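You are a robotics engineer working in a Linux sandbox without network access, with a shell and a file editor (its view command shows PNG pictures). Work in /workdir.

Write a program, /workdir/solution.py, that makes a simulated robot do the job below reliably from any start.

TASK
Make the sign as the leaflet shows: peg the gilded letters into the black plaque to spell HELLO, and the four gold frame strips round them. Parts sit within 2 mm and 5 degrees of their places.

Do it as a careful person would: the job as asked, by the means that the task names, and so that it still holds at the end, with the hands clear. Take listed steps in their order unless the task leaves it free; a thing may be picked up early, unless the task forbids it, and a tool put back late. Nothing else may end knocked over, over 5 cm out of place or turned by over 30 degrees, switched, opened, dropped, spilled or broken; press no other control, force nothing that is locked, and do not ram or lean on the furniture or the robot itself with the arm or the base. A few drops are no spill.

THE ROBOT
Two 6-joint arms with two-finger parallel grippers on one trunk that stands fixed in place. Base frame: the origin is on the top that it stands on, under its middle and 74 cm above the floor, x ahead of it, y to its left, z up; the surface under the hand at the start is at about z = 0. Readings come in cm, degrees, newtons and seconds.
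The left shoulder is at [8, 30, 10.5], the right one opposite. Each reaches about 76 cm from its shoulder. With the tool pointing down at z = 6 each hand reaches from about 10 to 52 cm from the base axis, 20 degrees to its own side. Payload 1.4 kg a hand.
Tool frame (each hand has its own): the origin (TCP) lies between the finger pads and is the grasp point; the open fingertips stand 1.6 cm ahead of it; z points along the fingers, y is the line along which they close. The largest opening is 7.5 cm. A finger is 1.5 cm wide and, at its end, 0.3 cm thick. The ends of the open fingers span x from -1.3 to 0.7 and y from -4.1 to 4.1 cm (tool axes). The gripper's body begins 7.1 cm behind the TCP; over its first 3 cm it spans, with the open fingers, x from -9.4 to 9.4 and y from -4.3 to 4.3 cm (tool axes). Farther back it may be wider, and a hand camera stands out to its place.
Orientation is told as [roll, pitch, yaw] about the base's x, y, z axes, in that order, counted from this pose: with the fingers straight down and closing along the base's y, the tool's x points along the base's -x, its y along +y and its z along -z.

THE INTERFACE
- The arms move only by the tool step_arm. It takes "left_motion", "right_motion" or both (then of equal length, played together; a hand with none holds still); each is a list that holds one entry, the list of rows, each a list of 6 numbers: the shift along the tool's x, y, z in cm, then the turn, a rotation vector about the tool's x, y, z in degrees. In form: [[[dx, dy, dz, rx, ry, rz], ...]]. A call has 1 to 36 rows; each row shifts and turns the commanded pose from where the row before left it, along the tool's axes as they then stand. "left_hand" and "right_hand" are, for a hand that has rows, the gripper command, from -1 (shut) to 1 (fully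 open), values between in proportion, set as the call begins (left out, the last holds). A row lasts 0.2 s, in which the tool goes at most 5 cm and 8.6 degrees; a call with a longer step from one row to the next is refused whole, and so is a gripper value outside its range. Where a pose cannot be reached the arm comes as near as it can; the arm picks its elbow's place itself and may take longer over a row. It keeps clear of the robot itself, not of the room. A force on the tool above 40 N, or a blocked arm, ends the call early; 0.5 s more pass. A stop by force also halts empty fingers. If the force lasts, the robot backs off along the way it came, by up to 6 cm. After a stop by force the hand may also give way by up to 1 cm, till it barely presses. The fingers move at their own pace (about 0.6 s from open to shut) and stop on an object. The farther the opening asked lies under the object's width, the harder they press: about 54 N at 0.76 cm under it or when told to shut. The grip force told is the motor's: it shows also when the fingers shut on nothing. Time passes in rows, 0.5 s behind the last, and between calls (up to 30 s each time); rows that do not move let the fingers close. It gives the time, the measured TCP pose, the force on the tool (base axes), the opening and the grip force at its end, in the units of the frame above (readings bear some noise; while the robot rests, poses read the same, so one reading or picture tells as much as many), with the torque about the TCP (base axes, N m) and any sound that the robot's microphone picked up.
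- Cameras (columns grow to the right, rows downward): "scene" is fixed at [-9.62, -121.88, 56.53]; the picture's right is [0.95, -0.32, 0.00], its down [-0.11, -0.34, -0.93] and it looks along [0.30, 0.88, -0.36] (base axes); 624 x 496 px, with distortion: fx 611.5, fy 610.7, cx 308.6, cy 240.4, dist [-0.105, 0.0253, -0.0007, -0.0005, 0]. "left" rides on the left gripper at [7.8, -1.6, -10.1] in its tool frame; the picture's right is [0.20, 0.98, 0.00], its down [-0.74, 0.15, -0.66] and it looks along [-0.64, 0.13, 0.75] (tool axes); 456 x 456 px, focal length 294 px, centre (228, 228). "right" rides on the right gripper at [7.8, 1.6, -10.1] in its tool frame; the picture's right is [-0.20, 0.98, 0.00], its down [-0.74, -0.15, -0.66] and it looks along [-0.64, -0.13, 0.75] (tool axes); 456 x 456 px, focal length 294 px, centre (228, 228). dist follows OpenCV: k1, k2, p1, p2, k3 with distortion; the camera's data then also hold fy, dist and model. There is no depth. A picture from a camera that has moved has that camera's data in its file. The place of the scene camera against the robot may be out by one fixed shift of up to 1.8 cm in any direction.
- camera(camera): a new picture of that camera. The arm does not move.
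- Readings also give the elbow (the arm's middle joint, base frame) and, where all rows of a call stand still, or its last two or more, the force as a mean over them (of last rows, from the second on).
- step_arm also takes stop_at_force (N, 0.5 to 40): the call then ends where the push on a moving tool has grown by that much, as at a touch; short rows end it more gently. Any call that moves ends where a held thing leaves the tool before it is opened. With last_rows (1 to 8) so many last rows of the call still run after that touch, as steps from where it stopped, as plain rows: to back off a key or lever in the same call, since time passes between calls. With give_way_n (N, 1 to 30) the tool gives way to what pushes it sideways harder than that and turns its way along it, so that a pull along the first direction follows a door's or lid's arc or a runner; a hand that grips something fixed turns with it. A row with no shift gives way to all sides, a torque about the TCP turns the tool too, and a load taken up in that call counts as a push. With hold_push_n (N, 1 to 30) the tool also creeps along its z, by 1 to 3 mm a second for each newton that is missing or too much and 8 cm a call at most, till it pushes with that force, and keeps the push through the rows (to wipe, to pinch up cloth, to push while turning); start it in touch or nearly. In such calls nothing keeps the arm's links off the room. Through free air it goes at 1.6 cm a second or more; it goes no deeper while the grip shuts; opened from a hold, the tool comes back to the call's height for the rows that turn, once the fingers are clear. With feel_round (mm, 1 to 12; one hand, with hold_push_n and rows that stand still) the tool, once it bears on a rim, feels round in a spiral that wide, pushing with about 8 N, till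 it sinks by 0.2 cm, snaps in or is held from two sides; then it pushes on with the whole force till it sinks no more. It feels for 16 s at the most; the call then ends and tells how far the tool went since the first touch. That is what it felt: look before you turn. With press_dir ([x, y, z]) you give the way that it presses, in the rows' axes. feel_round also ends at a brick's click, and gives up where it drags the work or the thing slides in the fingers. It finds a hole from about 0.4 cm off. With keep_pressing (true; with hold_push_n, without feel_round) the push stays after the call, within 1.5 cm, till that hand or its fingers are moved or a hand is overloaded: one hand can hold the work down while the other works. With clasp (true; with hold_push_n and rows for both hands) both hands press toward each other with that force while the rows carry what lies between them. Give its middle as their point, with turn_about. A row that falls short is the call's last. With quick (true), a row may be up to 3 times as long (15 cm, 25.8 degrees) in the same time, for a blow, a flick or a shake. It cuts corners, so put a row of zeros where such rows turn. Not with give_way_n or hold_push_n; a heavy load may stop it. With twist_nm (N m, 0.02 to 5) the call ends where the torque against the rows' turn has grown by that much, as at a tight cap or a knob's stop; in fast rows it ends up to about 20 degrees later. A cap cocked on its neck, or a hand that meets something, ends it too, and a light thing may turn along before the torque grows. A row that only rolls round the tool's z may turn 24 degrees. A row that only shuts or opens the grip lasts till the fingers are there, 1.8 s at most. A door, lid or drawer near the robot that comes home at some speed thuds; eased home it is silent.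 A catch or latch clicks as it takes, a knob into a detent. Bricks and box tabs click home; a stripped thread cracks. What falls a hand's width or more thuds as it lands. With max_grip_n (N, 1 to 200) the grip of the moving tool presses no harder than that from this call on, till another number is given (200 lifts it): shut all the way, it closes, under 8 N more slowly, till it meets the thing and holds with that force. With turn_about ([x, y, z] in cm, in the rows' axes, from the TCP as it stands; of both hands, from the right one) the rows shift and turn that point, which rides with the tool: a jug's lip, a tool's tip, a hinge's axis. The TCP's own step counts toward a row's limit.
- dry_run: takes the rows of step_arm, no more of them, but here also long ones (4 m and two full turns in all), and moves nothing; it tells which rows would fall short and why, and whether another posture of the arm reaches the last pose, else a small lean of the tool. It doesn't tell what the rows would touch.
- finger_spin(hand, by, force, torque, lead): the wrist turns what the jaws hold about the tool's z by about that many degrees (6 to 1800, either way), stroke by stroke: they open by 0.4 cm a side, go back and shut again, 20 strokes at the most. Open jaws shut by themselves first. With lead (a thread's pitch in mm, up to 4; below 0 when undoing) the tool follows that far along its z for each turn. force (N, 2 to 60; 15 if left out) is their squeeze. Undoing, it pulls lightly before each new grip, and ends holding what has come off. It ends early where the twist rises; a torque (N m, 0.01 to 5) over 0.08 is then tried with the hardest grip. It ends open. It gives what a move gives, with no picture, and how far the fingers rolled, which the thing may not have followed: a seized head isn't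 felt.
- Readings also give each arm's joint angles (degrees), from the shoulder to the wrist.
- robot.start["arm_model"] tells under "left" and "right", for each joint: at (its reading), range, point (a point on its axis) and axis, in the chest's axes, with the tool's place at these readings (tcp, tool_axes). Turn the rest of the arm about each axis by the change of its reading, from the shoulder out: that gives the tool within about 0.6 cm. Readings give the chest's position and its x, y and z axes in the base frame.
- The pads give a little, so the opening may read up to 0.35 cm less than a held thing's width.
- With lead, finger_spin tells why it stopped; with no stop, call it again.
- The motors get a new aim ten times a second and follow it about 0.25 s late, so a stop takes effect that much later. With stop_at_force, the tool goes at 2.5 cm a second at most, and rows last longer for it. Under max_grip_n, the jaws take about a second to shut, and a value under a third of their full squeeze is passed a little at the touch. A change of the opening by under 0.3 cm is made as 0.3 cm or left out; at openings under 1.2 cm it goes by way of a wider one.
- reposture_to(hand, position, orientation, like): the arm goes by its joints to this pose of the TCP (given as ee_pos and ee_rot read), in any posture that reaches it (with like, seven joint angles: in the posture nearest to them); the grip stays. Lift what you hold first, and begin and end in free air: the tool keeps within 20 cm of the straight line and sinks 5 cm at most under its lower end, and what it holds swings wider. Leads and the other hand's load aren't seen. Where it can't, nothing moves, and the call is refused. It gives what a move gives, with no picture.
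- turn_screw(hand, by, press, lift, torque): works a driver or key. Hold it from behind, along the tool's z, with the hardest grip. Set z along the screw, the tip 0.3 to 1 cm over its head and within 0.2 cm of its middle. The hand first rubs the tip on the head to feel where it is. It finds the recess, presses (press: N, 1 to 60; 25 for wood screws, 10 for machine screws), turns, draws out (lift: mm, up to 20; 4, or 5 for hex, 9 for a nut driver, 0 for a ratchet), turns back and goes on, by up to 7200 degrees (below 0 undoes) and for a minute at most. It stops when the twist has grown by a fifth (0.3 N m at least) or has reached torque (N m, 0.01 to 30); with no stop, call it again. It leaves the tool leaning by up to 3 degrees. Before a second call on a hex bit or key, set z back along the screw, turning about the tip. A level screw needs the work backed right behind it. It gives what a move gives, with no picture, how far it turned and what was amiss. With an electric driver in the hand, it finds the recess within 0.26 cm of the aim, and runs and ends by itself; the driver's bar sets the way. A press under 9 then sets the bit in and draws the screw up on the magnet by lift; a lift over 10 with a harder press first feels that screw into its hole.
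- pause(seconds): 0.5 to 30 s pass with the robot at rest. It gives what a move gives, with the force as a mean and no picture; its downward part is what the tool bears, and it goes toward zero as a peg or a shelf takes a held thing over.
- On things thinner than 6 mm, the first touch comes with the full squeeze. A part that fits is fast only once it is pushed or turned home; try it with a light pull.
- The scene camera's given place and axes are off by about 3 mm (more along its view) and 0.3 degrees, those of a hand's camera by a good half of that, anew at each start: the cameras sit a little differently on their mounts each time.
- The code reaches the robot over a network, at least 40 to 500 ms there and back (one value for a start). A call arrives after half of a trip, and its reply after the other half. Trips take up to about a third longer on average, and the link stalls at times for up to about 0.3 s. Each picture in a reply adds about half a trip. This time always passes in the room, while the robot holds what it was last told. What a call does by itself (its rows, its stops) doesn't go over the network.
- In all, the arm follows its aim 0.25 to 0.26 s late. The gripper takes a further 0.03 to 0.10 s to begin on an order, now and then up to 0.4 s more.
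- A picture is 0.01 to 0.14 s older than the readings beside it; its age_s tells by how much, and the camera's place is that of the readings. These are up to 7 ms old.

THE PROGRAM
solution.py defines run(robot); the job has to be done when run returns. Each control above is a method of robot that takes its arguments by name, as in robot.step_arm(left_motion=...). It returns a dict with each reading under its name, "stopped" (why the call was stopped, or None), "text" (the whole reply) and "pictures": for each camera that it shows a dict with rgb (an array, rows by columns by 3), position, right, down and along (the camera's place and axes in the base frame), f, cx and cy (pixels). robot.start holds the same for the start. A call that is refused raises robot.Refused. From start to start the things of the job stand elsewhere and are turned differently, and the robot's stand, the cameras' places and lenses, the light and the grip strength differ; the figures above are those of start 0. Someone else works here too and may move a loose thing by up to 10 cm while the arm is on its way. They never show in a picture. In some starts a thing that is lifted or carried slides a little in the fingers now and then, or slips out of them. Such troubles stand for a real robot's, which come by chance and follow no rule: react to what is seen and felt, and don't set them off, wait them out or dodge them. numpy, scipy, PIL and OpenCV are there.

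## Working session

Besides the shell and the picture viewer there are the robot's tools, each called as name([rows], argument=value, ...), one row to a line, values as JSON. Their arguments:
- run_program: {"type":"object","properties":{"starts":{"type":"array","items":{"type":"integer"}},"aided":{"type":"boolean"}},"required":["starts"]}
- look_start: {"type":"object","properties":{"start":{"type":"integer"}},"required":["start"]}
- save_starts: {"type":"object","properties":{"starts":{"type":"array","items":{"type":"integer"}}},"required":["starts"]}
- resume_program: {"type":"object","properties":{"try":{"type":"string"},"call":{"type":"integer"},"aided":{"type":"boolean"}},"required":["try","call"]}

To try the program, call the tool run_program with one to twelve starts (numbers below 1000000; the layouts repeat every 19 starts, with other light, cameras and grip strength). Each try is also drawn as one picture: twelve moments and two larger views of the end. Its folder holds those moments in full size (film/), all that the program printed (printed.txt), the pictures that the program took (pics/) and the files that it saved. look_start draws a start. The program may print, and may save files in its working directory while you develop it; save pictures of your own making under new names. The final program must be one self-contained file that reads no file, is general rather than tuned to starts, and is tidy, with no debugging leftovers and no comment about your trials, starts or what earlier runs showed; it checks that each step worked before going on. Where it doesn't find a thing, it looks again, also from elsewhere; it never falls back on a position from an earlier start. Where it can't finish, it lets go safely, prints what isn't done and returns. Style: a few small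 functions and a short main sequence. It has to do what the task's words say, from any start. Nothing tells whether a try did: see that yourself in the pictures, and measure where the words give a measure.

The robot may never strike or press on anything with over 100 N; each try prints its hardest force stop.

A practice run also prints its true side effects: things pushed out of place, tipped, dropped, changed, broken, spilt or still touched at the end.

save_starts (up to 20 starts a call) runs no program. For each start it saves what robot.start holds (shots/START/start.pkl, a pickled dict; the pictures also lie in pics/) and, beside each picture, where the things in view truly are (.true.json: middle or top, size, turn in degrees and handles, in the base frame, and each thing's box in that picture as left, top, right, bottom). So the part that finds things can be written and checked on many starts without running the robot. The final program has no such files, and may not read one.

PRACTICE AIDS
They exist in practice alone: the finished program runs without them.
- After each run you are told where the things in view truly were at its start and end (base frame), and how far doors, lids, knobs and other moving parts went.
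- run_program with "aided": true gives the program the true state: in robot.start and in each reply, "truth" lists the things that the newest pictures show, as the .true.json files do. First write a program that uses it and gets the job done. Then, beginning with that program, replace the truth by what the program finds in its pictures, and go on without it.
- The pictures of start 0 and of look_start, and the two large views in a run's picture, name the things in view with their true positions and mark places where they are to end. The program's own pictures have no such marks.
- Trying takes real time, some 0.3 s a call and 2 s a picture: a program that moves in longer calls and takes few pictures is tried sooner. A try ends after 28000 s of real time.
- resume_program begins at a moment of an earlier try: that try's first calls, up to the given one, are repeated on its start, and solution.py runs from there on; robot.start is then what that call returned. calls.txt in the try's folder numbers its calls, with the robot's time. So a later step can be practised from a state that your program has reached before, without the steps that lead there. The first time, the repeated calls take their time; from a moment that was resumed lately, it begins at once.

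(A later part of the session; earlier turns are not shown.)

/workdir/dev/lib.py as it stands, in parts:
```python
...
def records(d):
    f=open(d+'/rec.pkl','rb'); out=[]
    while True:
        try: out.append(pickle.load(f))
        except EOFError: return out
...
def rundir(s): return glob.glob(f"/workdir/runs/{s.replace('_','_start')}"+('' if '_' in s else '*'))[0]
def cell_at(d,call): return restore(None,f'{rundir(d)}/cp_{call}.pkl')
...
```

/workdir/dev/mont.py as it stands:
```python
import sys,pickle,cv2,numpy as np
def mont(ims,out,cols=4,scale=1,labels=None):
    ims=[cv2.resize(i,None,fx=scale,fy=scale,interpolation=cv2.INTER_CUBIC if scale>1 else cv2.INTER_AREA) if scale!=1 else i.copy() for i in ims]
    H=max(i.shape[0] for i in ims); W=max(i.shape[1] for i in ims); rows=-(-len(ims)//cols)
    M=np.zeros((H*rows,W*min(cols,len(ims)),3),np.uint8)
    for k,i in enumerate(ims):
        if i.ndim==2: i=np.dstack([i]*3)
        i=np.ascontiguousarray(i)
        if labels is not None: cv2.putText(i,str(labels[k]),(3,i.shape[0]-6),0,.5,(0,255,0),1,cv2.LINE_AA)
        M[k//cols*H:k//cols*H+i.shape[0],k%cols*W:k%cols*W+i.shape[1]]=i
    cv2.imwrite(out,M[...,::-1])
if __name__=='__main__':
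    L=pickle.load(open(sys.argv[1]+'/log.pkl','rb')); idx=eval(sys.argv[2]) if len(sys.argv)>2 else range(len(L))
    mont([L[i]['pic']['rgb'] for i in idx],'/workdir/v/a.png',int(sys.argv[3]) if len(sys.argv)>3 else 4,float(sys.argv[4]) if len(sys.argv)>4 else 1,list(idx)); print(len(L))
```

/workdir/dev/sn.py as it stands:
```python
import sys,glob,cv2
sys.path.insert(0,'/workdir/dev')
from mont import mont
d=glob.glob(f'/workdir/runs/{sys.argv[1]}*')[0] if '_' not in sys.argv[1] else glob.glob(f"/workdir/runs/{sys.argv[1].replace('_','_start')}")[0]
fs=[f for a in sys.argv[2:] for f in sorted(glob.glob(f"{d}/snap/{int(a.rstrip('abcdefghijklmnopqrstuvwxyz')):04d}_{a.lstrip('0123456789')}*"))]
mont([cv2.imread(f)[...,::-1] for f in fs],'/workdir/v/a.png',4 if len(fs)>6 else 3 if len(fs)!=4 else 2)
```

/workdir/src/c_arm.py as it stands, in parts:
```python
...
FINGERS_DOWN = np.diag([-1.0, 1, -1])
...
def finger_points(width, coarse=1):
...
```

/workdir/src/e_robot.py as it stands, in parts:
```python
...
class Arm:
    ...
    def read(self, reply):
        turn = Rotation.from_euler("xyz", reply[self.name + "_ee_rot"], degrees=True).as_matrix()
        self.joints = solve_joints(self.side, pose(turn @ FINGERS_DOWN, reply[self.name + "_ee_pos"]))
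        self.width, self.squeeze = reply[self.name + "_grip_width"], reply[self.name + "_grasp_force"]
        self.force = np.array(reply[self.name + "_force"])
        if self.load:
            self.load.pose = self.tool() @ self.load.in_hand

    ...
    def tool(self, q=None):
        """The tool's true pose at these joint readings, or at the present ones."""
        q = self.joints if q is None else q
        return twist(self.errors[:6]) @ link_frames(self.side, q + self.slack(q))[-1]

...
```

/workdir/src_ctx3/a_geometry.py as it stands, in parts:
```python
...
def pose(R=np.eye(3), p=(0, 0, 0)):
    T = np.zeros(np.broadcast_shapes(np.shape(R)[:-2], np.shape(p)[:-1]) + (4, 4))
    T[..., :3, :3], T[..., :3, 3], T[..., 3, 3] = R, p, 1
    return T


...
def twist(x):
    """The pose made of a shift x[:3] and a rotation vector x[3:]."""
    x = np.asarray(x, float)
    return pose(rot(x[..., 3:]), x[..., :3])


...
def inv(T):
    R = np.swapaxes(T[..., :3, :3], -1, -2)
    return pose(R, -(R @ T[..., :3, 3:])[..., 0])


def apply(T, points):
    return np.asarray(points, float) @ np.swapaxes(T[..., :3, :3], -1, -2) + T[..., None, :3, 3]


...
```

```bash
cd /workdir; for s in 2 4 6 7; do echo "== $s"; sed '/checkpoint long/,$d' runs/019_start$s/log.txt | grep "line up\|  at \|pushed\|felt\|SETB\|chosen\|handover" | cut -c1-150; done
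```

```text
== 2
[185 377] chosen H right 4.8 [  0.     0.35   2.   119.27 119.27 -15.7 ] 3.6 part [ 23.59 -37.     2.01  -0.1    0.09  20.48]
[202 402] line up [-0.09 -0.16 -0.09 -0.09 -0.16 -0.08] [0.5 1.5 1. ]
[204 404] line up [-0.09 -0.04 -0.02 -0.1  -0.04 -0.01] [0.6 0.5 1.4]
[206 406] line up [0.01 0.04 0.04 0.01 0.03 0.03] [0.8 0.9 1.1]
[207 408]   at [-0.02  0.04 -0.04 -0.03  0.04 -0.04] [2.2 4.2 9. ]
[208 410]   pushed [-0.01  0.07 -0.22 -0.02  0.06 -0.18] [ 0.   2.3 19.2]
[215 418] chosen E left 4.3 [  0.     0.     1.78   0.   180.     0.  ] 5 part [ 45.82  31.89   0.95  -3.02 -18.25 -87.69]
[233 447] line up [ 0.06 -0.09  0.11  0.06 -0.08  0.11] [-0.7  0.1  1.2]
[235 449] line up [ 0.12 -0.02 -0.09  0.12 -0.01 -0.1 ] [-0.6 -0.6  1.6]
[237 452] line up [-0.03 -0.06 -0.1  -0.03 -0.06 -0.1 ] [-0.9 -1.2  1.4]
[238 453]   at [-0.1  -0.08  0.81 -0.11 -0.08  0.82] [-4.2  5.1 -1.4]
[239 458]   felt: ['the left tool went since the first touch: [0.12, -0.12, -0.72]']
[239 458]   at [-0.02  0.05  0.04 -0.04  0.04  0.02] [-3.4  5.3 -1.2]
[240 459]   pushed [-0.02  0.06  0.04 -0.03  0.05  0.03] [-2.2  0.3  2.6]
[247 468] chosen L left 26.7 [  -1.25    0.5     1.78  127.28 -127.28    0.  ] 1.1 part [  18.31   17.85    0.89  -20.45  -14.24 -174.42]
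[264 495] line up [ 0.12 -0.    0.13  0.13  0.    0.15] [-0.8 -0.1  2.3]
[266 497] line up [-0.05 -0.01 -0.06 -0.05 -0.01 -0.06] [ 1.4 -3.   0.4]
[267 499]   at [-0.02 -0.12 -0.05 -0.02 -0.12 -0.03] [ 2.1 -2.1  8.6]
[268 501]   pushed [-0.   -0.21 -0.21  0.   -0.2  -0.16] [ 1.7 -0.6 19.3]
[275 510] chosen L left 20.6 [ -1.25  -0.17  -0.47 -23.51 -23.51 -87.75] 1.1 part [  52.92   23.33    1.4  -178.49  -16.27   -0.44]
[287 528] handover right [ -1.25   0.     1.78 180.    -0.     0.  ] 5 [  30.78    8.75   14.51   19.43  121.71 -123.3 ] 1.2536183065984032
[309 568] line up [-0.1   0.12  0.05 -0.1   0.12  0.  ] [-0.4 -0.3  1.6]
[311 570] line up [ 0.05 -0.01  0.02  0.07  0.    0.02] [-0.4 -0.5  2.2]
[312 572]   at [0.23 0.05 0.81 0.24 0.05 0.77] [-3.8 -4.  -1.5]
[313 584]   felt: ['the right tool went since the first touch: [-0.04, 0.25, -0.63]']
[313 584]   at [-0.13 -0.05  0.2  -0.11 -0.04  0.11] [4.1 2.4 4.4]
[314 585]   pushed [-0.09 -0.02  0.21 -0.07  0.01  0.08] [-2.4 -2.5  1. ]
[321 595] chosen O right 3.6 [  0.     0.     1.78   0.   180.     0.  ] 5 part [19.37  2.28  0.8  -0.05 -0.08 -9.36]
[338 618] line up [ 0.02 -0.11 -0.03  0.02 -0.1  -0.  ] [ 0.7 -0.6  1.5]
[340 620] line up [-0.1  -0.05  0.14 -0.12 -0.06  0.16] [-0.2 -0.7  1.4]
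[342 623] line up [ 0.02 -0.1   0.02  0.   -0.11  0.03] [ 0.5 -0.9  2.4]
[343 625]   at [ 0.02 -0.04 -0.05 -0.01 -0.06 -0.03] [-0.3  0.   2. ]
[344 626]   pushed [ 0.01 -0.04 -0.08 -0.01 -0.05 -0.05] [-3.  -3.9  0.6]
== 4
[168 386] chosen H right 5.5 [   0.      0.28    1.74  119.27 -119.27   15.7 ] 3.6 part [ 27.29 -28.37   1.94  -0.29   0.16 -59.39]
[185 414] line up [ 0.01 -0.06  0.11  0.01 -0.06  0.09] [0.8 2.9 0.4]
[186 417]   at [-0.12 -0.2   0.65 -0.11 -0.2   0.7 ] [-2.5 -6.5 -0.9]
[187 422]   felt: ['the right tool went since the first touch: [0.01, 0.08, -0.68]']
[187 422]   at [-0.03 -0.15 -0.01 -0.03 -0.15  0.04] [1.4 5.3 5.6]
[188 424]   pushed [-0.03 -0.21 -0.21 -0.04 -0.22 -0.1 ] [-3.6 -5.2 10.9]
[195 434] chosen E left 10.3 [   0.      1.27    1.87 -110.4   110.4    29.58] 3.6 part [  48.75   37.27    1.27  -17.47    4.79 -129.71]
[214 468] line up [0.03 0.08 0.1  0.06 0.1  0.1 ] [ 0.3 -0.2  1.6]
[216 471] line up [-0.   -0.11 -0.03  0.   -0.11 -0.02] [ 1.1 -1.3  0.7]
[218 473] line up [ 0.03 -0.02  0.01  0.03 -0.02  0.01] [-0.8 -0.7  1.6]
[219 476]   at [ 0.04  0.03 -0.06  0.04  0.03 -0.08] [-1.2  1.   8. ]
[220 478]   pushed [ 0.03  0.09 -0.06  0.03  0.09 -0.09] [-2.   2.8  1.8]
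[227 487] chosen L left 26.2 [  -1.25    0.5     1.78  127.28 -127.28    0.  ] 1.1 part [ 24.28  39.87   1.37  -3.71 -14.86  35.49]
[244 519] line up [-0.1  -0.12 -0.01 -0.1  -0.12 -0.03] [0.2 0.3 1.6]
[246 522] line up [ 0.09  0.    0.03  0.08 -0.01  0.03] [0.  0.4 1.5]
[247 524]   at [ 0.06 -0.02  0.04  0.05 -0.02  0.04] [ 1.9 -1.8  7.1]
[248 526]   pushed [ 0.07 -0.04  0.06  0.06 -0.05  0.06] [-0.1  1.1  3.5]
[255 536] chosen L left 20.0 [  0.1   0.    0.7  -0.  -90.   -0. ] 5 part [ 39.63  44.7    1.77 -27.19 -86.89 -27.25]
[267 555] handover right [  -1.25    0.15    2.   -119.27  119.27   15.7 ] 1.1 [ 22.61   0.22  14.52 -10.07 -58.94  58.03] 1.1492892065553442
[287 597] line up [0.07 0.09 0.05 0.04 0.07 0.04] [-0.7 -0.2  2. ]
[289 599] line up [ 0.07  0.05 -0.05  0.06  0.05 -0.07] [0.1 1.  1.8]
[290 602]   at [ 0.1   0.11 -0.    0.09  0.1  -0.02] [0.  1.5 7.2]
[291 604]   pushed [ 0.07  0.05 -0.18  0.06  0.05 -0.23] [-1.9 -1.4 21.1]
[298 613] chosen O left 5.0 [ -0.35   0.     2.     0.   165.     0.  ] 5 part [25.32 28.22  2.05 -1.78 -2.23 77.61]
[316 646] line up [ 0.03 -0.15  0.12  0.02 -0.16  0.13] [ 0.  -0.7  1.9]
[318 649] line up [ 0.04 -0.07  0.02  0.05 -0.07  0.01] [ 0.9 -0.4  1.4]
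[319 651]   at [-0.01  0.    0.74 -0.    0.01  0.73] [-3.   3.5 -0.4]
[320 654]   felt: ['the left tool went since the first touch: [-0.01, 0.04, -0.68]']
[320 654]   at [ 0.07 -0.1   0.05  0.06 -0.1   0.04] [-1.3  1.1  1.5]
[321 656]   pushed [ 0.04 -0.04  0.04  0.04 -0.04  0.03] [-2.8  5.2 -0.6]
== 6
[152 310] chosen H right 4.3 [  0.     0.     1.78 127.28 127.28   0.  ] 3.6 part [ 34.65 -43.59   1.94  10.96 -13.55  17.78]
[169 332] line up [ 0.09 -0.02 -0.04  0.1  -0.01 -0.03] [0.4 0.5 1. ]
[171 335] line up [ 0.03 -0.   -0.04  0.04  0.01 -0.03] [0.5 0.6 1.4]
[172 337]   at [-0.03  0.07 -0.06 -0.02  0.08 -0.08] [0.8 0.3 9.3]
[173 338]   pushed [-0.02  0.13 -0.21 -0.02  0.13 -0.21] [ 2.8  2.2 22.4]
[180 347] chosen E left 34.7 [  0.     2.49   1.64 110.4  110.4  -29.58] 3.6 part [47.81 10.43  1.39  8.83 11.22 47.29]
[193 380] handover right [  0.    -3.03   0.7  -69.28  69.28  69.28] 3.6 [ 32.46   6.11  14.58 -20.59 -24.7   -0.41] 1.896142471378447
[208 418] handover left [ -0.35   0.     2.     0.   165.     0.  ] 5 [ 32.91   1.89  12.69 -37.08  -8.45 -14.47] 0.5711990482124651
[228 448] line up [-0.    0.1   0.01 -0.03  0.08  0.04] [ 1.3 -1.6  0.8]
[230 451] line up [-0.01  0.05 -0.04 -0.01  0.05 -0.03] [ 0.9 -2.5  1.5]
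[231 453]   at [ 0.04 -0.09 -0.09  0.03 -0.1  -0.06] [ 3.9 -3.9  6.9]
[232 454]   pushed [ 0.05 -0.1  -0.1   0.05 -0.1  -0.07] [-0.5  1.6  3. ]
[239 464] chosen L left 39.4 [   2.14   -1.95    0.42  109.58   -0.   -142.8 ] 1.1 part [ 43.36  23.64   1.83  88.75 -54.11  88.97]
[251 485] handover right [ -1.25   0.     1.78 180.    -0.     0.  ] 5 [ 31.84   7.49  12.74  43.46 -54.5  127.08] 0.9471380811718508
[271 518] line up [-0.13  0.17 -0.09 -0.14  0.17 -0.13] [-1.3 -0.2  1.6]
[273 520] line up [0.02 0.07 0.08 0.01 0.07 0.08] [0.5 0.1 0.9]
[274 522]   at [0.13 0.05 0.06 0.11 0.04 0.06] [0.6 1.  3.1]
[275 524]   pushed [0.14 0.05 0.05 0.12 0.03 0.05] [ 0.7 -0.2  2.1]
[282 533] chosen L left 19.9 [  2.18  -1.95   0.7   -0.   -90.    -0.  ] 1.1 part [ 27.89  24.49   1.85  27.27 -87.1   26.94]
[295 552] handover right [ -1.25   0.     1.78   0.   180.     0.  ] 5 [ 31.19   8.72  12.06   6.05 -64.66  72.34] 0.7875157304919126
[315 588] line up [-0.07 -0.08 -0.04 -0.09 -0.09 -0.04] [0.1 0.  1.3]
[317 590] line up [ 0.01  0.08 -0.03 -0.    0.07 -0.02] [-0.3  0.   2.1]
[318 593]   at [-0.07 -0.05 -0.07 -0.08 -0.06 -0.05] [ 1.5 -0.7 11.2]
[319 594]   pushed [-0.1  -0.05 -0.05 -0.12 -0.06 -0.05] [ 1.1 -0.3  4.7]
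[326 603] chosen O right 4.5 [  0.35   0.     2.   178.46   0.   -23.49] 5 part [ 18.83   8.96   0.91   1.94 -18.82 -53.8 ]
[344 632] line up [-0.01 -0.14 -0.1  -0.05 -0.17 -0.08] [-1.5  0.   1.8]
[346 634] line up [-0.09 -0.02 -0.09 -0.09 -0.02 -0.07] [-0.2 -0.1  0.9]
[347 636]   at [-0.04  0.02  0.55 -0.05  0.02  0.56] [-0.4 -0.4 -2. ]
[348 654]   felt: ['the right tool went since the first touch: [0.02, -0.06, -0.01]']
[348 654]   at [ 0.06 -0.01  0.04 -0.   -0.05 -0.01] [ 2.9  0.3 10.7]
[349 655]   pushed [ 0.05 -0.02 -0.05 -0.04 -0.07 -0.11] [-0.7 -0.1 15.9]
== 7
[168 373] SETBACK no H is in sight and in reach
[277 610] chosen H right 7.5 [  0.     0.28   1.74 119.27 119.27 -15.7 ] 3.6 part [ 39.87 -33.18   1.82  18.69  -1.62  99.8 ]
[295 635] line up [-0.17 -0.03 -0.19 -0.17 -0.03 -0.24] [0.1 0.6 1. ]
[297 637] line up [-0.06 -0.13  0.22 -0.07 -0.14  0.24] [ 1.2 -0.8  1.7]
[299 639] line up [-0.04 -0.03 -0.   -0.06 -0.04  0.01] [-0.4  0.4  1. ]
[300 641]   at [-0.09 -0.    0.84 -0.1  -0.01  0.85] [-3.1 -4.8 -0.5]
[301 659]   felt: ['the right tool went since the first touch: [0.03, -0.03, 0.05]']
[301 659]   at [-0.16 -0.19 -0.03 -0.21 -0.22  0.05] [-0.1  4.  12.4]
[302 661]   pushed [-0.21 -0.17 -0.19 -0.25 -0.2  -0.1 ] [-0.4  0.6 23.4]
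[309 670] chosen E left 19.5 [   2.14    0.      0.42  109.58   -0.   -142.8 ] 5 part [  50.15   31.59    1.95 -117.2   -19.09 -117.23]
[326 696] handover right [ -1.1    0.     1.78 180.    -0.     0.  ] 5 [ 33.26  -0.9   13.42  25.39 -54.85 112.78] 0.9110047476920664
[346 732] line up [-0.09  0.13 -0.08 -0.08  0.14 -0.1 ] [ 0.9 -0.3  1.7]
[348 735] line up [-0.09 -0.04 -0.07 -0.1  -0.04 -0.07] [1.  0.5 1.4]
[350 737] line up [-0.03 -0.1  -0.1  -0.01 -0.09 -0.08] [1.2 1.4 1.5]
[351 739]   at [-0.13  0.01 -0.02 -0.11  0.02 -0.03] [ 1.  -1.3  1.2]
[352 741]   pushed [-0.06  0.06 -0.02 -0.03  0.08 -0.06] [-2.  -0.9  1.1]
[359 750] chosen L left 17.3 [  -1.25    0.5     1.78  127.28 -127.28    0.  ] 1.1 part [  18.58    9.73    0.85  -16.36  -16.03 -152.36]
[378 781] line up [ 0.04 -0.15 -0.1   0.06 -0.14 -0.1 ] [ 2.9 -2.7  1.3]
[380 783] line up [ 0.18 -0.16  0.01  0.17 -0.17  0.03] [ 2.4 -2.2  1.3]
[382 786] line up [ 0.04 -0.1  -0.05  0.04 -0.1  -0.06] [ 1.2 -3.2  1.1]
[383 788]   at [ 0.16 -0.13  0.01  0.16 -0.13  0.01] [ 0.5 -0.2  1.6]
[384 789]   pushed [ 0.15 -0.16 -0.16  0.14 -0.16 -0.14] [-1.7  2.7 13.6]
[391 798] chosen L left 11.1 [  0.75  -1.95   2.     0.   165.     0.  ] 1.1 part [35.77 34.9   0.92 16.92 -6.07 74.08]
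[408 824] line up [ 0.04 -0.03  0.09  0.04 -0.04  0.12] [ 0.9 -1.   1.6]
[409 826]   at [-0.05 -0.03 -0.11 -0.08 -0.05 -0.08] [ 2.7 -4.5  8.7]
[410 828]   pushed [ 0.01 -0.07 -0.05 -0.02 -0.09 -0.03] [-1.1  2.3  2.7]
[417 837] chosen O left 5.7 [   0.      0.28    1.74  119.27 -119.27   15.7 ] 3.6 part [25.1  36.03  0.97  0.07  0.31 20.19]
[435 871] line up [ 0.01 -0.05 -0.27  0.03 -0.04 -0.3 ] [ 1.4 -5.2  1.1]
[437 873] line up [ 0.01 -0.12 -0.18  0.01 -0.12 -0.19] [ 1.6 -5.5  1.1]
[439 875] line up [-0.11  0.09 -0.07 -0.12  0.09 -0.09] [ 0.2 -4.8  0.6]
[441 878] line up [-0.09  0.04  0.3  -0.1   0.04  0.29] [0.1 0.6 1. ]
[442 880]   at [ 0.02  0.06 -0.04  0.    0.05 -0.04] [ 0.3 -4.   6.7]
[443 882]   pushed [ 0.07 -0.02 -0.19  0.06 -0.03 -0.13] [-3.4  4.3 12. ]
```

```bash
cd /workdir; python dev/sn.py 019_6 382h 385h 388h 394h 409h 442h
```

```text
(no output)
```

View /workdir/v/a.png

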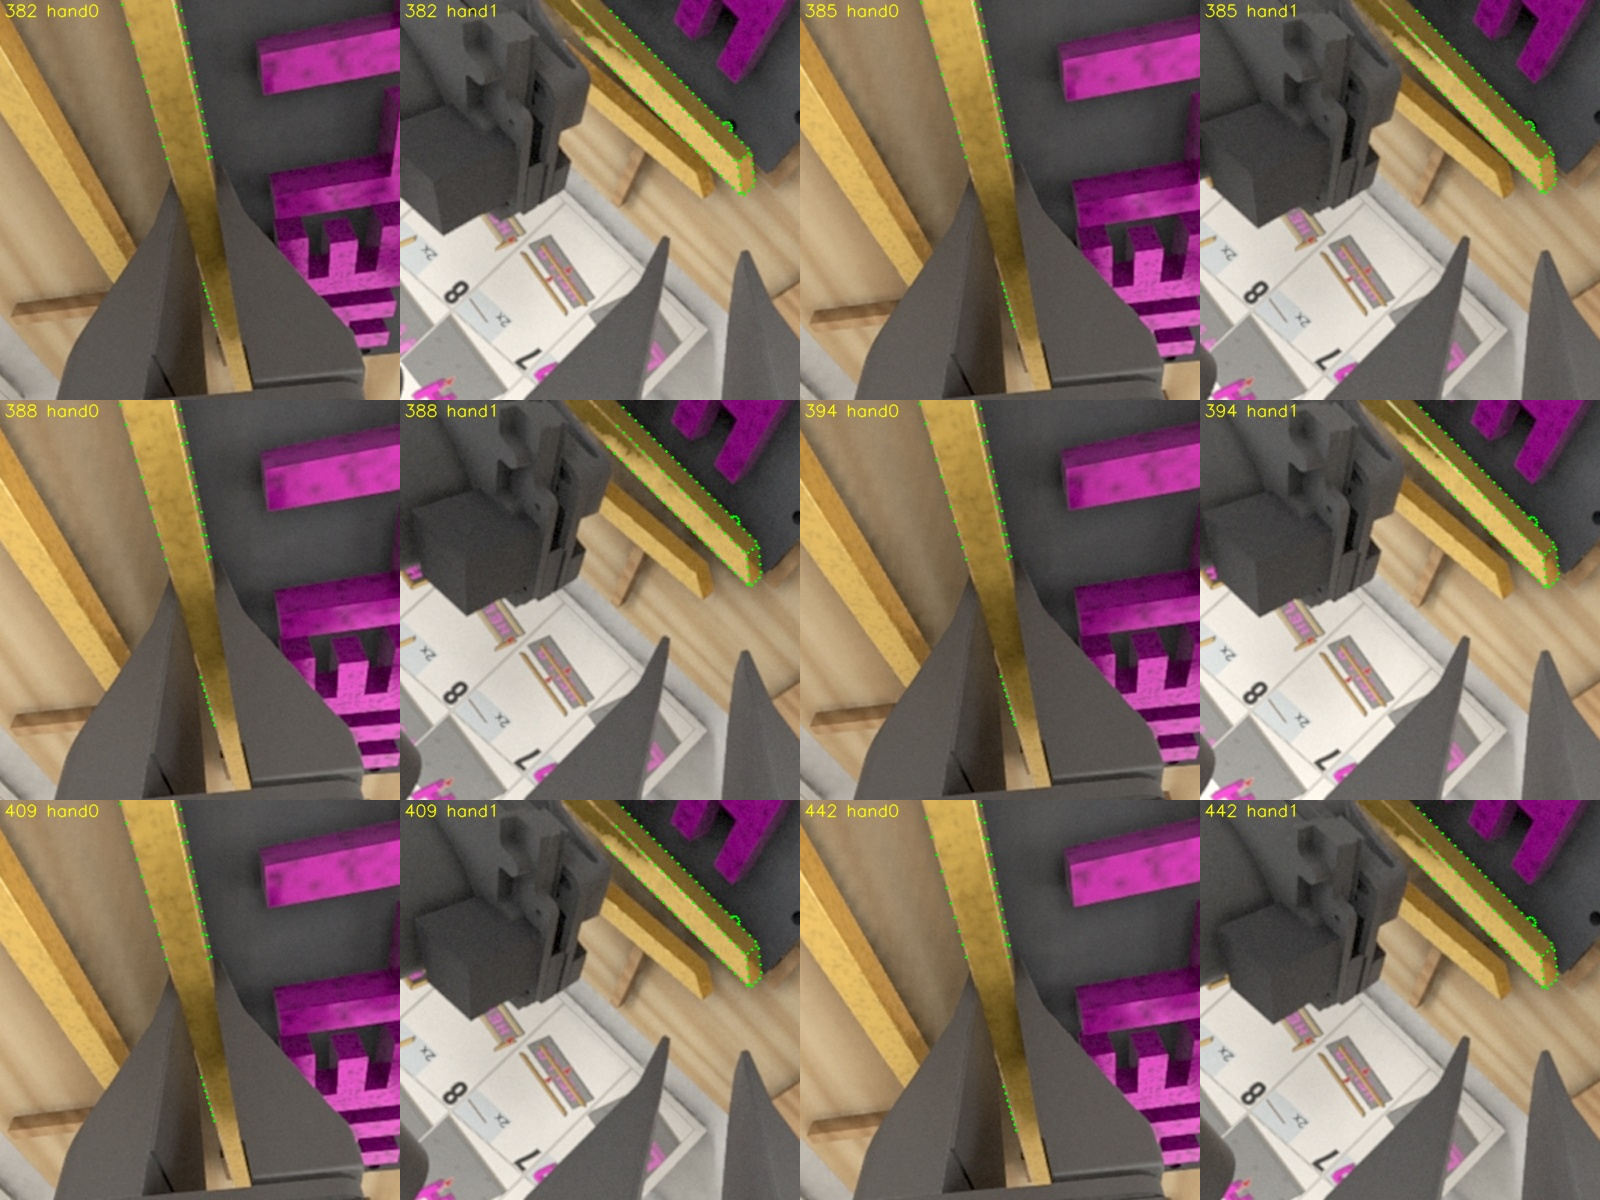

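```bash
cd /workdir; cat > dev/t50.py <<'E'
exec(open('/workdir/dev/lib.py').read())
for d,cp,calls in (('019_6',370,(367,379,382,383,386,389,392,407,410,416,431,440)),('019_4',340,(337,350,353,356,362)),('019_7',463,(460,479,483)),('019_7',506,(503,519,523))):
    c=cell_at(d,cp); arm=[a for a in c.arms if a.load][0]; k=0
    for name,kw,r in records(rundir(d))[1:]:
        if 'refused' in r: continue
        k+=1
        if k in calls and name=='step_arm':
            arm.read(r); tips=apply(inv(c.plaque)@arm.tool(),finger_points(arm.width))
            print(d,k,'lowest fingertip over plaque',tips[:,2].min().round(2),'w',arm.width,r[arm.name+'_force'],r[arm.name+'_moment'])
            if k==386: print(r['text'])
E
python dev/t50.py; python dev/sn.py 019_7 584 587 599 611 613 576
```

```text
019_6 367 lowest fingertip over plaque -0.24 w 1.12 [-0.5, -0.8, 0.6] [0.03, 0.03, 0.0]
019_6 383 lowest fingertip over plaque 0.57 w 1.11 [-4.8, -1.4, -1.8] [0.05, -0.04, -0.03]
019_6 386 lowest fingertip over plaque 0.03 w 1.11 [-2.8, -1.2, 8.6] [0.07, 0.11, -0.02]
t: 716.3
left_ee_pos: [33.09, 1.08, 12.76]
left_ee_rot: [-31.5, -8.1, 25.2]
left_force: [-0.1, 0.2, -0.3]
left_mean force: [-0.04, 0.09, 0.14]
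left_moment: [0.0, -0.03, 0.0]
left_grip_width: 2.49
left_grasp_force: 0.0
left_joint angles: [38.1, 3.3, 0.0, 107.6, 37.4, 82.7, 63.1]
left_elbow: [8.8, 27.82, 36.92]
right_ee_pos: [35.19, -14.62, 4.26]
right_ee_rot: [-3.8, -0.6, 90.0]
right_force: [-2.8, -1.2, 8.6]
right_mean force: [-0.83, 1.93, 8.94]
right_moment: [0.07, 0.11, -0.02]
right_grip_width: 1.11
right_grasp_force: 54.3
right_joint angles: [34.9, 17.0, 0.0, 104.0, 55.6, 91.7, -55.1]
right_elbow: [14.0, -24.4, 35.81]
right joints allow a turn about the tool's z of: [180.0, -60.0]
the right tool went since the first touch: [0.01, -0.03, 0.02]
chest position: [-0.01, 0.01, 10.49]
chest axes: [[1.0, 0.0, 0.0001], [0.0, 1.0, 0.0], [-0.0001, 0.0, 1.0]]
019_6 389 lowest fingertip over plaque 0.02 w 1.11 [-2.9, 0.5, 7.7] [0.05, 0.08, 0.01]
019_6 392 lowest fingertip over plaque 0.04 w 1.11 [-1.9, -1.6, 5.4] [0.17, 0.08, 0.11]
019_6 407 lowest fingertip over plaque 0.1 w 1.11 [-2.9, -1.6, -1.1] [0.0, -0.04, 0.03]
019_6 410 lowest fingertip over plaque -0.02 w 1.11 [-2.5, -2.3, 8.6] [0.21, 0.04, 0.09]
019_6 416 lowest fingertip over plaque 0.01 w 1.11 [-2.6, 2.4, 9.4] [0.03, 0.1, 0.01]
019_6 431 lowest fingertip over plaque 0.11 w 1.11 [-1.4, 0.2, 3.7] [0.06, 0.03, -0.04]
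019_6 440 lowest fingertip over plaque 0.02 w 1.11 [-3.3, -1.0, 5.6] [0.24, 0.08, 0.06]
019_4 337 lowest fingertip over plaque -0.21 w 1.12 [0.1, 0.1, 1.5] [-0.09, 0.05, -0.07]
019_4 350 lowest fingertip over plaque 1.36 w 1.08 [0.2, -0.6, 1.5] [0.08, 0.03, 0.03]
019_4 353 lowest fingertip over plaque 0.55 w 1.08 [-1.4, 1.1, 2.3] [0.0, -0.05, -0.01]
019_4 356 lowest fingertip over plaque 0.42 w 1.08 [-3.7, 0.9, 7.3] [0.36, -0.13, 0.1]
019_4 362 lowest fingertip over plaque 0.33 w 1.08 [1.3, -1.3, 11.2] [0.49, -0.09, 0.04]
019_7 460 lowest fingertip over plaque -0.1 w 1.1 [-3.9, -2.9, 0.8] [0.0, -0.01, 0.01]
019_7 479 lowest fingertip over plaque 0.23 w 1.1 [0.0, -0.2, 1.3] [0.03, 0.01, 0.01]
019_7 483 lowest fingertip over plaque 0.21 w 1.1 [-3.7, -2.1, -1.0] [0.07, 0.0, 0.02]
019_7 503 lowest fingertip over plaque 0.04 w 1.1 [3.9, -4.9, 4.3] [0.15, 0.07, 0.04]
019_7 519 lowest fingertip over plaque 0.2 w 1.1 [0.4, -1.2, 8.3] [0.16, 0.01, 0.05]
019_7 523 lowest fingertip over plaque 0.03 w 1.1 [0.0, 1.0, 22.0] [0.3, 0.09, 0.03]
```

View /workdir/v/a.png

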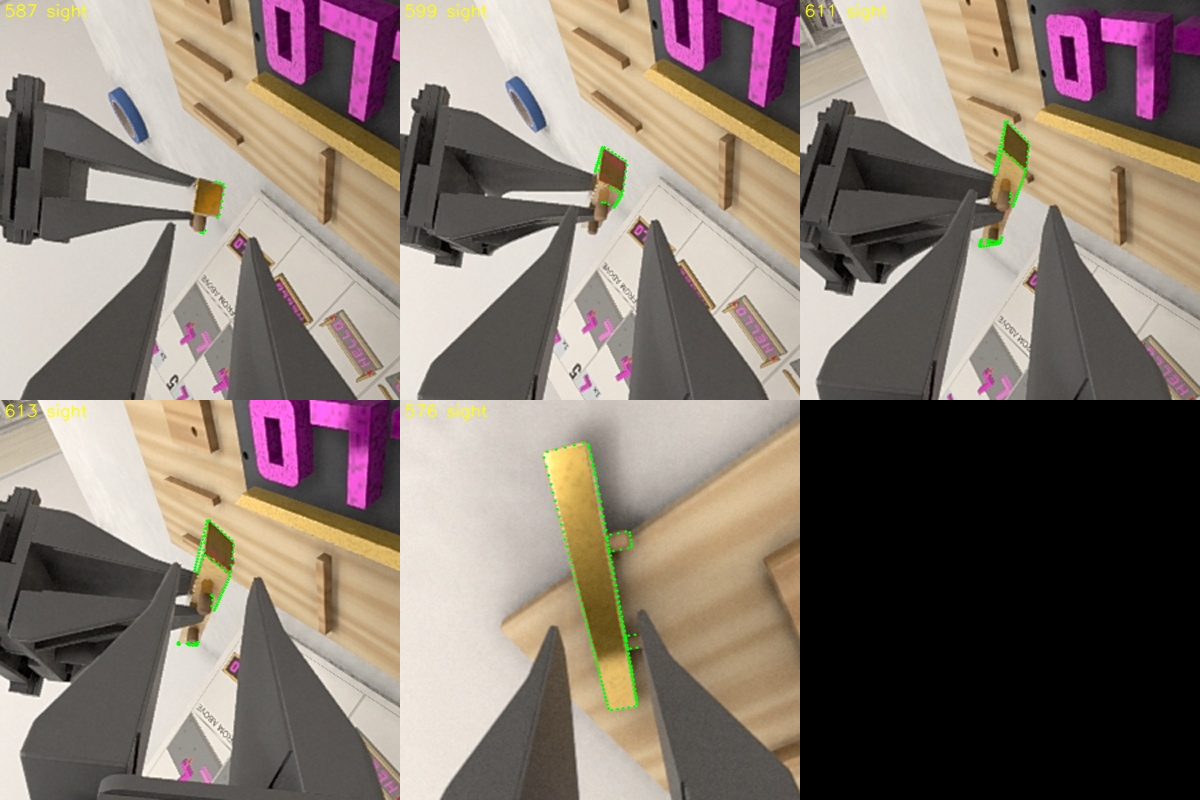

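```bash
cd /workdir; sed '/chosen H/,$d' runs/019_start7/log.txt | cut -c1-150; tail -22 runs/019_start4/log.txt | cut -c1-170; python - <<'E'
import sys,cv2
sys.path.insert(0,'dev')
from mont import mont
fs=['019_start6/snap/0455_sight','019_start6/snap/0477_hand0','019_start6/snap/0479_hand0','019_start4/snap/0502_hand0','019_start4/snap/0508_sight','019_start4/snap/0517_hand0']
mont([cv2.imread(f'runs/{f}.jpg')[...,::-1] for f in fs],'v/a.png',3)
E
```

```text
[58 119] == checkpoint calibrated
[104 218] inspect O [ 42.77 -36.62   3.47 -72.58  76.62  70.69] 7 [('L', 4), ('O', 4)] 0.19 0.65
[106 227] inspect L [ 40.68 -34.85   4.66 111.42  95.01  97.23] -1 [('O', -1), ('E', -3)] 0.12 0.55
[110 234] inspect E [  40.49  -34.17    2.7     1.35  -26.52 -176.95] 10 [('L', 8), ('L', 6)] 0.14 0.53
[117 252] inspect E [  50.13   31.54    1.88 -117.04  -19.18 -117.43] 47 [('E', 41), ('H', 36)] 0.58 0.9
[123 266] inspect O [25.11 36.11  0.92  0.22 -0.07 20.04] 60 [('O', 36), ('H', 32)] 0.65 0.95
[129 278] inspect L [35.79 34.91  0.99 17.26 -6.53 74.26] 41 [('L', 14), ('O', 8)] 0.64 0.93
[135 293] inspect L [  18.66    9.7     0.81  -16.1   -16.37 -152.37] 40 [('O', 2), ('H', 2)] 0.65 0.91
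[145 320] inspect long strip [40.78 -3.92  2.07 -1.06 -1.22 91.65] 105 [('lo', 100)] 0.7 0.88
[155 346] inspect long strip [ 45.56  -3.82   2.19   0.59  -0.29 -88.34] 79 [('lo', 74)] 0.67 0.8
[162 360] inspect short strip [ 25.01 -35.16   1.65  91.13 -16.94 -17.37] 44 [('sh', 37)] 0.52 0.8
[168 373] inspect short strip [ 47.26 -27.09   1.84   0.25   4.27   4.44] 38 [('sh', 30)] 0.52 0.78
[168 373] == checkpoint H
[168 373] SETBACK no H is in sight and in reach
[213 454] inspect H [ 39.87 -33.18   1.82  18.69  -1.62  99.8 ] 54 [('H', 42), ('O', 36)] 0.64 0.96
[220 468] inspect O [25.1  36.03  0.97  0.07  0.31 20.19] 62 [('E', 45), ('O', 44)] 0.66 0.98
[226 487] inspect L [  18.58    9.73    0.85  -16.36  -16.03 -152.36] 40 [('L', 16), ('O', 10)] 0.58 0.96
[232 500] inspect E [  50.16   31.6     1.97 -117.11  -19.21 -117.34] 45 [('E', 40), ('H', 36)] 0.55 0.95
[234 505] inspect E [  50.17   31.6     1.94 -117.17  -19.12 -117.19] 62 [('E', 57), ('H', 49)] 0.54 0.95
[238 516] inspect E [  50.15   31.59    1.95 -117.2   -19.09 -117.23] 92 [('E', 82), ('H', 70)] 0.54 0.94
[244 528] inspect L [35.77 34.9   0.92 16.92 -6.07 74.08] 44 [('L', 18), ('O', 12)] 0.67 0.97
[254 556] inspect long strip [ 45.55  -3.84   2.03   0.36  -0.36 -88.43] 87 [('lo', 81)] 0.66 0.79
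[264 583] inspect long strip [40.79 -3.92  2.07 -1.03 -1.1  91.61] 98 [('lo', 93)] 0.73 0.82
[271 599] inspect short strip [ 47.21 -27.09   1.93   0.75   4.22   4.39] 36 [('sh', 29)] 0.49 0.77
[277 610] inspect short strip [ 25.08 -35.17   1.6   89.22 -16.78 -17.32] 46 [('sh', 39)] 0.53 0.81
[277 610] == checkpoint H
[488 1088]   sign [ 0.05 -0.04 -0.07 -0.06  0.13  0.05] 0.59 [162. -27.]
[489 1088]   in hand [-0.07  0.01 -0.04 -0.01  0.06 -0.11] 0.75 0.92
[489 1088]   at [-0.51  0.21  0.69 -0.51  0.07  0.89] [-2.3  2.   6.5]
[490 1106]   felt: ['the left tool went since the first touch: [-0.01, -0.05, -0.07]']
[491 1106]   sign [ 0.09 -0.01 -0.06 -0.08  0.21  0.02] 0.58 [158. -27.]
[492 1106]   in hand [-0.19 -0.   -0.02  0.   -0.4   0.14] 0.75 0.93
[492 1106]   at [-0.3   0.21  0.67 -0.3  -0.01  0.9 ] [ 1.8 -2.   9.4]
[493 1124]   felt: ['the left tool went since the first touch: [-0.01, -0.05, -0.07]']
[494 1124]   sign [ 0.09  0.01 -0.07 -0.03  0.17  0.05] 0.59 [159. -27.]
[495 1124]   in hand [-0.31  0.    0.01 -0.03  0.27 -0.08] 0.76 0.92
[495 1124]   at [0.06 0.17 0.7  0.06 0.02 0.88] [-3.   2.5  8.8]
[498 1132] SETBACK the pegs of the long strip do not find their holes
[500 1134] == checkpoint long strip
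[500 1134] handover right [-7.35  0.    0.35  0.   45.    0.  ] 1.2 [ 31.54   7.88  21.9  -62.89  16.5   40.65] 1.6411949749356352
[500 1134] == checkpoint hand
[502 1142]   in hand [ 0.04  0.09  0.56  0.05 -4.08  1.21] 0.38 0.88
[506 1151] sight [ 0.11  0.42  0.31 -0.06  0.59  0.18] 0.57 0.65
[508 1153] sight [-0.03  0.23  0.15 -0.07  0.16 -0.01] 0.52 0.67
[512 1159] gripped 1.2 1.12 52.3 [-0.02 -0.01  0.02 -0.07 -0.26 -0.19] [-0.7 -0.9  1. ]
[517 1167]   in hand [ 0.08  0.02 -0.    0.03  0.14 -0.4 ] 0.56 0.8
[517 1167] SETBACK there is no free spot on the table
[518 1179] cpu 62
```

View /workdir/v/a.png

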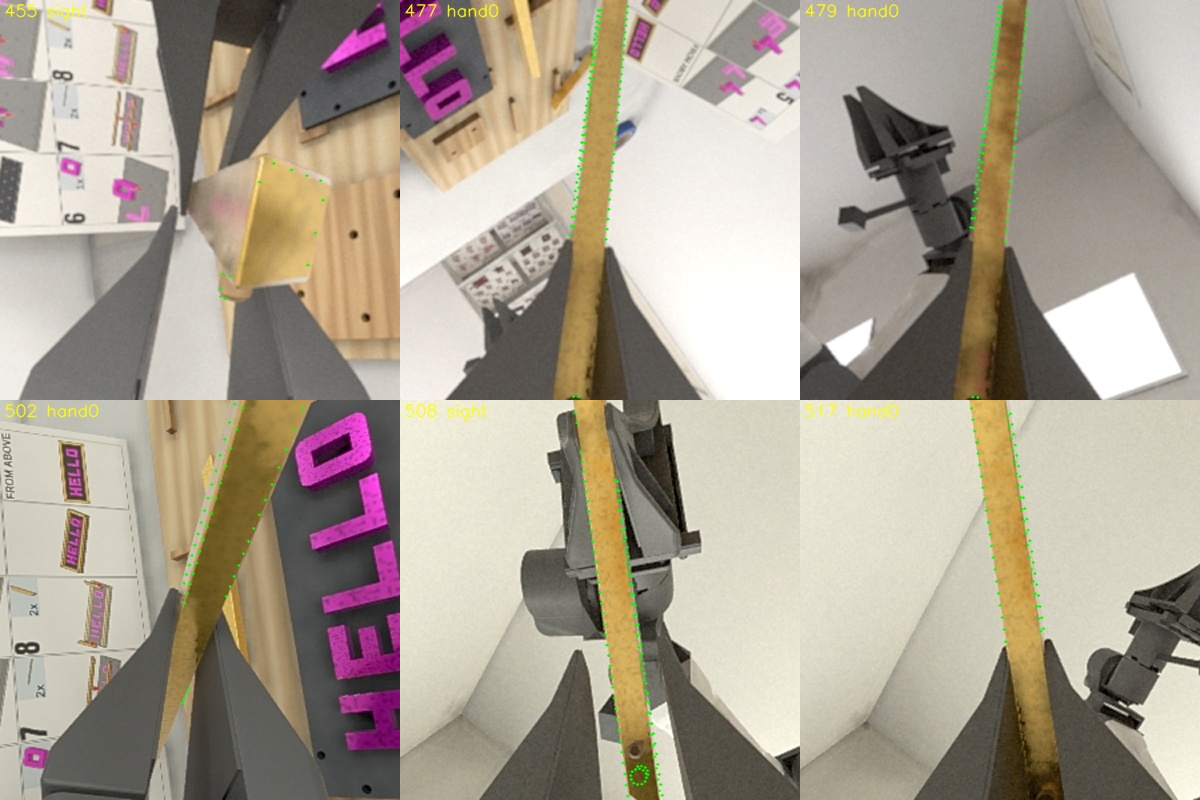

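```bash
cd /workdir; python - <<'E'
import sys,cv2
sys.path.insert(0,'dev')
from mont import mont
fs=[f'019_start4/snap/0{k}_hand1' for k in (388,391,394,397,400,423,426,432,435)]
mont([cv2.imread(f'runs/{f}.jpg')[...,::-1] for f in fs],'v/a.png',3)
E
```

```text
(no output)
```

View /workdir/v/a.png

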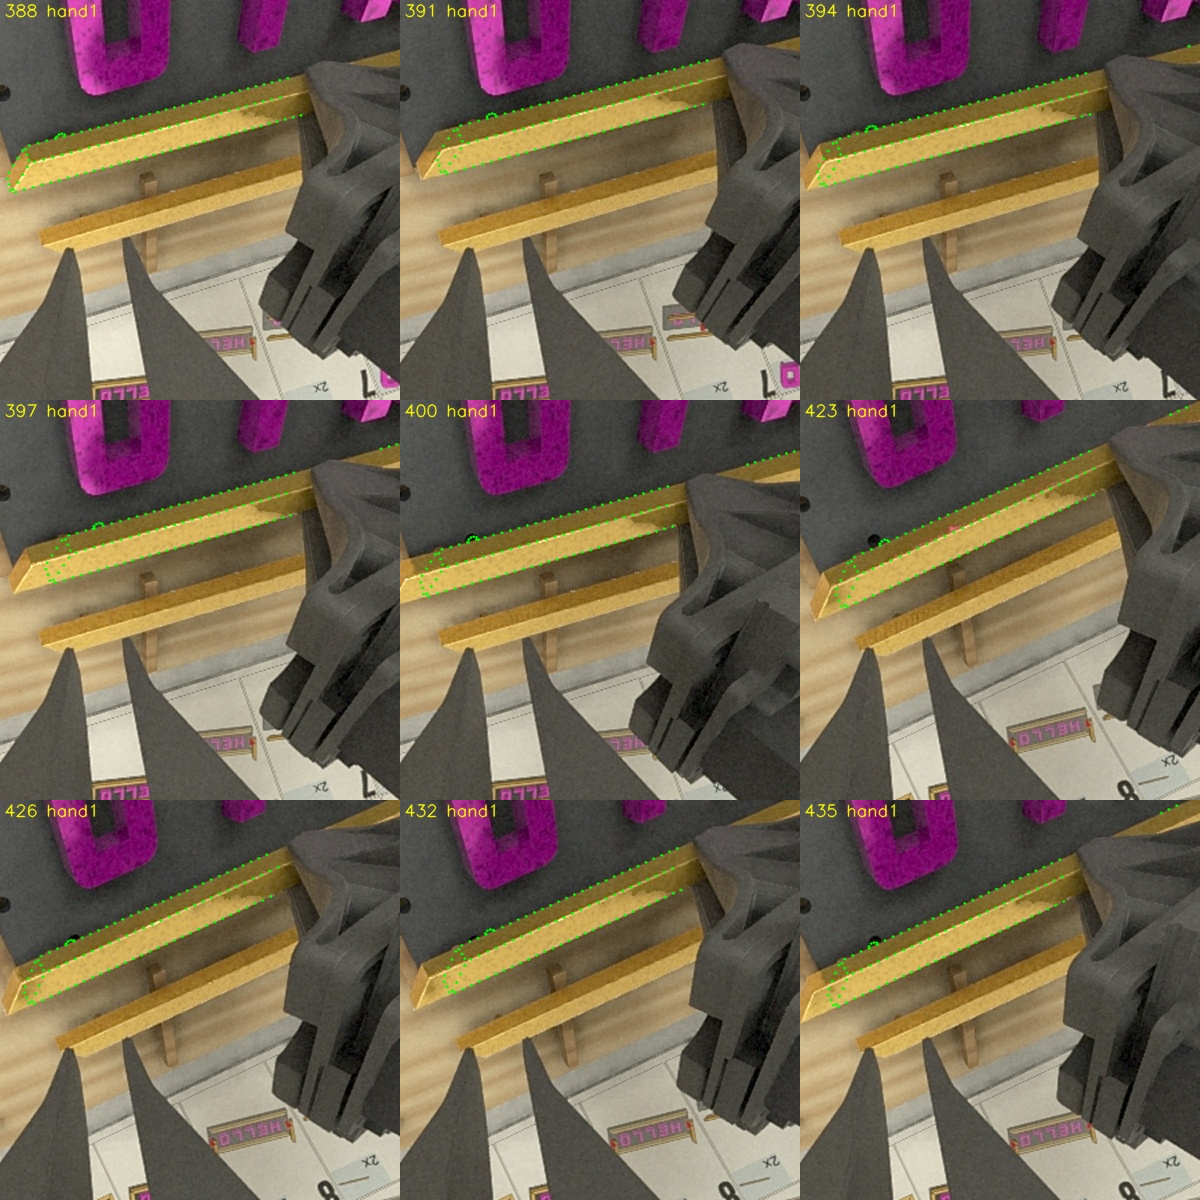

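```bash
cd /workdir; for s in 2 4 6 7; do stat -c '%w | %y %n' runs/019_start$s/log.txt runs/019_start$s/film.png; done; ls -la --time-style=full-iso runs/019_start2 | head -8; cat > dev/t51.py <<'E'
exec(open('/workdir/dev/lib.py').read())
def measured(r,n): return pose(Rotation.from_euler("xyz", r[n + "_ee_rot"], degrees=True).as_matrix()@FINGERS_DOWN, r[n+"_ee_pos"])
for d in ('019_6','019_4','019_2','019_7'):
    R=[x for x in records(rundir(d))[1:] if 'refused' not in x[2]]
    for k,(name,kw,r) in enumerate(R):
        if 'feel_round' in kw:
            n='left' if 'left_motion' in kw else 'right'
            before=[x for x in R[:k] if x[0]=='step_arm'][-1][2]
            nxt=[x for x in R[k+1:] if x[0]=='step_arm']
            print(d,k+1,n,'moved',(measured(r,n)-measured(before,n))[:3,3],'F',r[n+'_force'],bool(r['stopped']),end=' ')
            if n+'_motion' in nxt[0][1] and len(nxt[0][1])==1:
                T=measured(nxt[0][2],n)
                for row in nxt[0][1][n+'_motion'][0][::-1]: T=T@inv(twist(row))
                print('implied cmd - measured',(T-measured(r,n))[:3,3],'F then',nxt[0][2][n+'_force'],end='')
            print()
E
python dev/t51.py
```

```text
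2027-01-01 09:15:35.068296107 +0000 | 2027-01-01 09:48:47.170574355 +0000 runs/019_start2/log.txt
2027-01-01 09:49:22.976370225 +0000 | 1970-01-01 00:00:00.000000000 +0000 runs/019_start2/film.png
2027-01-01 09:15:40.716296313 +0000 | 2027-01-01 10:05:24.220504646 +0000 runs/019_start4/log.txt
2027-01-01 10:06:10.292407042 +0000 | 1970-01-01 00:00:00.000000000 +0000 runs/019_start4/film.png
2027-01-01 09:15:41.800296353 +0000 | 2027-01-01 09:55:01.168382586 +0000 runs/019_start6/log.txt
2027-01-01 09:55:45.616384210 +0000 | 1970-01-01 00:00:00.000000000 +0000 runs/019_start6/film.png
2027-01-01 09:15:35.600296126 +0000 | 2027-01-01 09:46:25.589895664 +0000 runs/019_start7/log.txt
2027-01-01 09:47:03.040365111 +0000 | 1970-01-01 00:00:00.000000000 +0000 runs/019_start7/film.png
total 61424
drwxr-xr-x  5 agent agent     4096 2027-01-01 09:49:23.024370227 +0000 .
drwxr-xr-x 31 agent agent     4096 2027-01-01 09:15:41.108296328 +0000 ..
-rw-r--r--  1 agent agent    11081 1970-01-01 00:00:00.000000000 +0000 calls.txt
-rw-r--r--  1 agent agent     3627 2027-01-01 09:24:22.237036502 +0000 cp_185.pkl
-rw-r--r--  1 agent agent     3795 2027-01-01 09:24:46.683524774 +0000 cp_197.pkl
-rw-r--r--  1 agent agent     3953 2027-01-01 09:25:32.272762277 +0000 cp_215.pkl
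-rw-r--r--  1 agent agent     4121 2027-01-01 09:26:01.320318996 +0000 cp_228.pkl
019_6 348 right moved [-0.07 -0.1  -0.54] F [2.9, 0.3, 10.7] False 
019_6 386 right moved [-0.05 -0.06 -0.51] F [-2.8, -1.2, 8.6] False 
019_6 389 right moved [ 0.   -0.08 -0.01] F [-2.9, 0.5, 7.7] False 
019_6 392 right moved [ 0.07 -0.01  0.01] F [-1.9, -1.6, 5.4] False implied cmd - measured [-0.31 -0.31 -0.02] F then [-2.0, -2.5, 4.3]
019_6 410 right moved [ 0.03 -0.06 -0.1 ] F [-2.5, -2.3, 8.6] False 
019_6 413 right moved [ 0.   -0.11  0.02] F [0.1, 3.6, 11.9] False 
019_6 416 right moved [ 0.   -0.05  0.03] F [-2.6, 2.4, 9.4] False implied cmd - measured [-0.47 -0.58  0.03] F then [-0.1, -0.7, 7.1]
019_6 434 right moved [ 0.03  0.04 -0.08] F [-2.5, -2.1, 7.7] False 
019_6 437 right moved [ 0.06 -0.13 -0.01] F [-3.4, -1.6, 7.5] False 
019_6 440 right moved [ 0.01 -0.04  0.  ] F [-3.3, -1.0, 5.6] False 
019_4 187 right moved [-0.06  0.09 -0.66] F [1.4, 5.3, 5.6] True 
019_4 320 left moved [-0.12 -0.06 -0.7 ] F [-1.3, 1.1, 1.5] True 
019_4 356 left moved [ 0.04  0.08 -0.13] F [-3.7, 0.9, 7.3] False 
019_4 359 left moved [-0.02 -0.05 -0.03] F [-4.7, 3.3, 6.9] False 
019_4 362 left moved [-0.13 -0.11 -0.05] F [1.3, -1.3, 11.2] False implied cmd - measured [-0.28 -0.47  0.05] F then [-0.4, -0.5, 6.7]
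019_4 380 left moved [ 0.03 -0.04 -0.12] F [-3.9, 3.0, 5.5] False 
019_4 383 left moved [-0.17 -0.17 -0.11] F [-3.5, 6.0, 7.9] False 
019_4 386 left moved [ 0.18  0.15 -0.12] F [-1.1, -0.2, 6.2] False implied cmd - measured [-0.52  0.34 -0.16] F then [0.7, 0.2, 3.5]
019_4 404 left moved [ 0.12  0.33 -0.24] F [-3.1, 0.9, 5.0] False 
019_4 407 left moved [ 0.02 -0.01  0.02] F [0.8, -3.6, 8.4] False 
019_4 410 left moved [ 0.86 -1.06 -0.61] F [-1.0, -0.5, 1.9] True 
019_4 439 left moved [ 0.13  0.17 -0.19] F [-1.2, -2.6, 7.2] False 
019_4 442 left moved [-0.06 -0.12 -0.08] F [0.1, -1.7, 9.1] False 
019_4 445 left moved [-0.02 -0.12 -0.09] F [-2.1, -0.4, 7.0] False implied cmd - measured [-0.38  0.1  -0.14] F then [1.7, -1.2, 7.0]
019_4 463 left moved [-0.02 -0.04 -0.15] F [-3.6, 3.2, 6.6] False 
019_4 466 left moved [ 0.02 -0.01 -0.09] F [-1.9, -0.7, 7.0] False 
019_4 469 left moved [-0.14 -0.14 -0.04] F [2.1, -1.9, 13.3] False implied cmd - measured [-0.28 -0.01 -0.17] F then [-1.4, 1.0, 6.3]
019_4 487 left moved [-0.09 -0.1  -0.18] F [-2.3, 2.0, 6.5] False 
019_4 490 left moved [ 0.03 -0.01 -0.03] F [1.8, -2.0, 9.4] False 
019_4 493 left moved [-0.02 -0.04 -0.1 ] F [-3.0, 2.5, 8.8] False 
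019_2 239 left moved [ 0.11 -0.12 -0.8 ] F [-3.4, 5.3, -1.2] True 
019_2 313 right moved [-0.16  0.37 -0.66] F [4.1, 2.4, 4.4] True 
019_2 423 left moved [-0.21 -0.09 -0.1 ] F [1.6, -3.7, 9.7] False 
019_2 426 left moved [ 0.07 -0.02 -0.07] F [2.0, -1.6, 8.8] False 
019_2 429 left moved [ 0.32  0.31 -0.47] F [-1.2, -4.4, 6.7] False 
019_7 301 right moved [ 0.19 -0.13 -0.88] F [-0.1, 4.0, 12.4] False 
```

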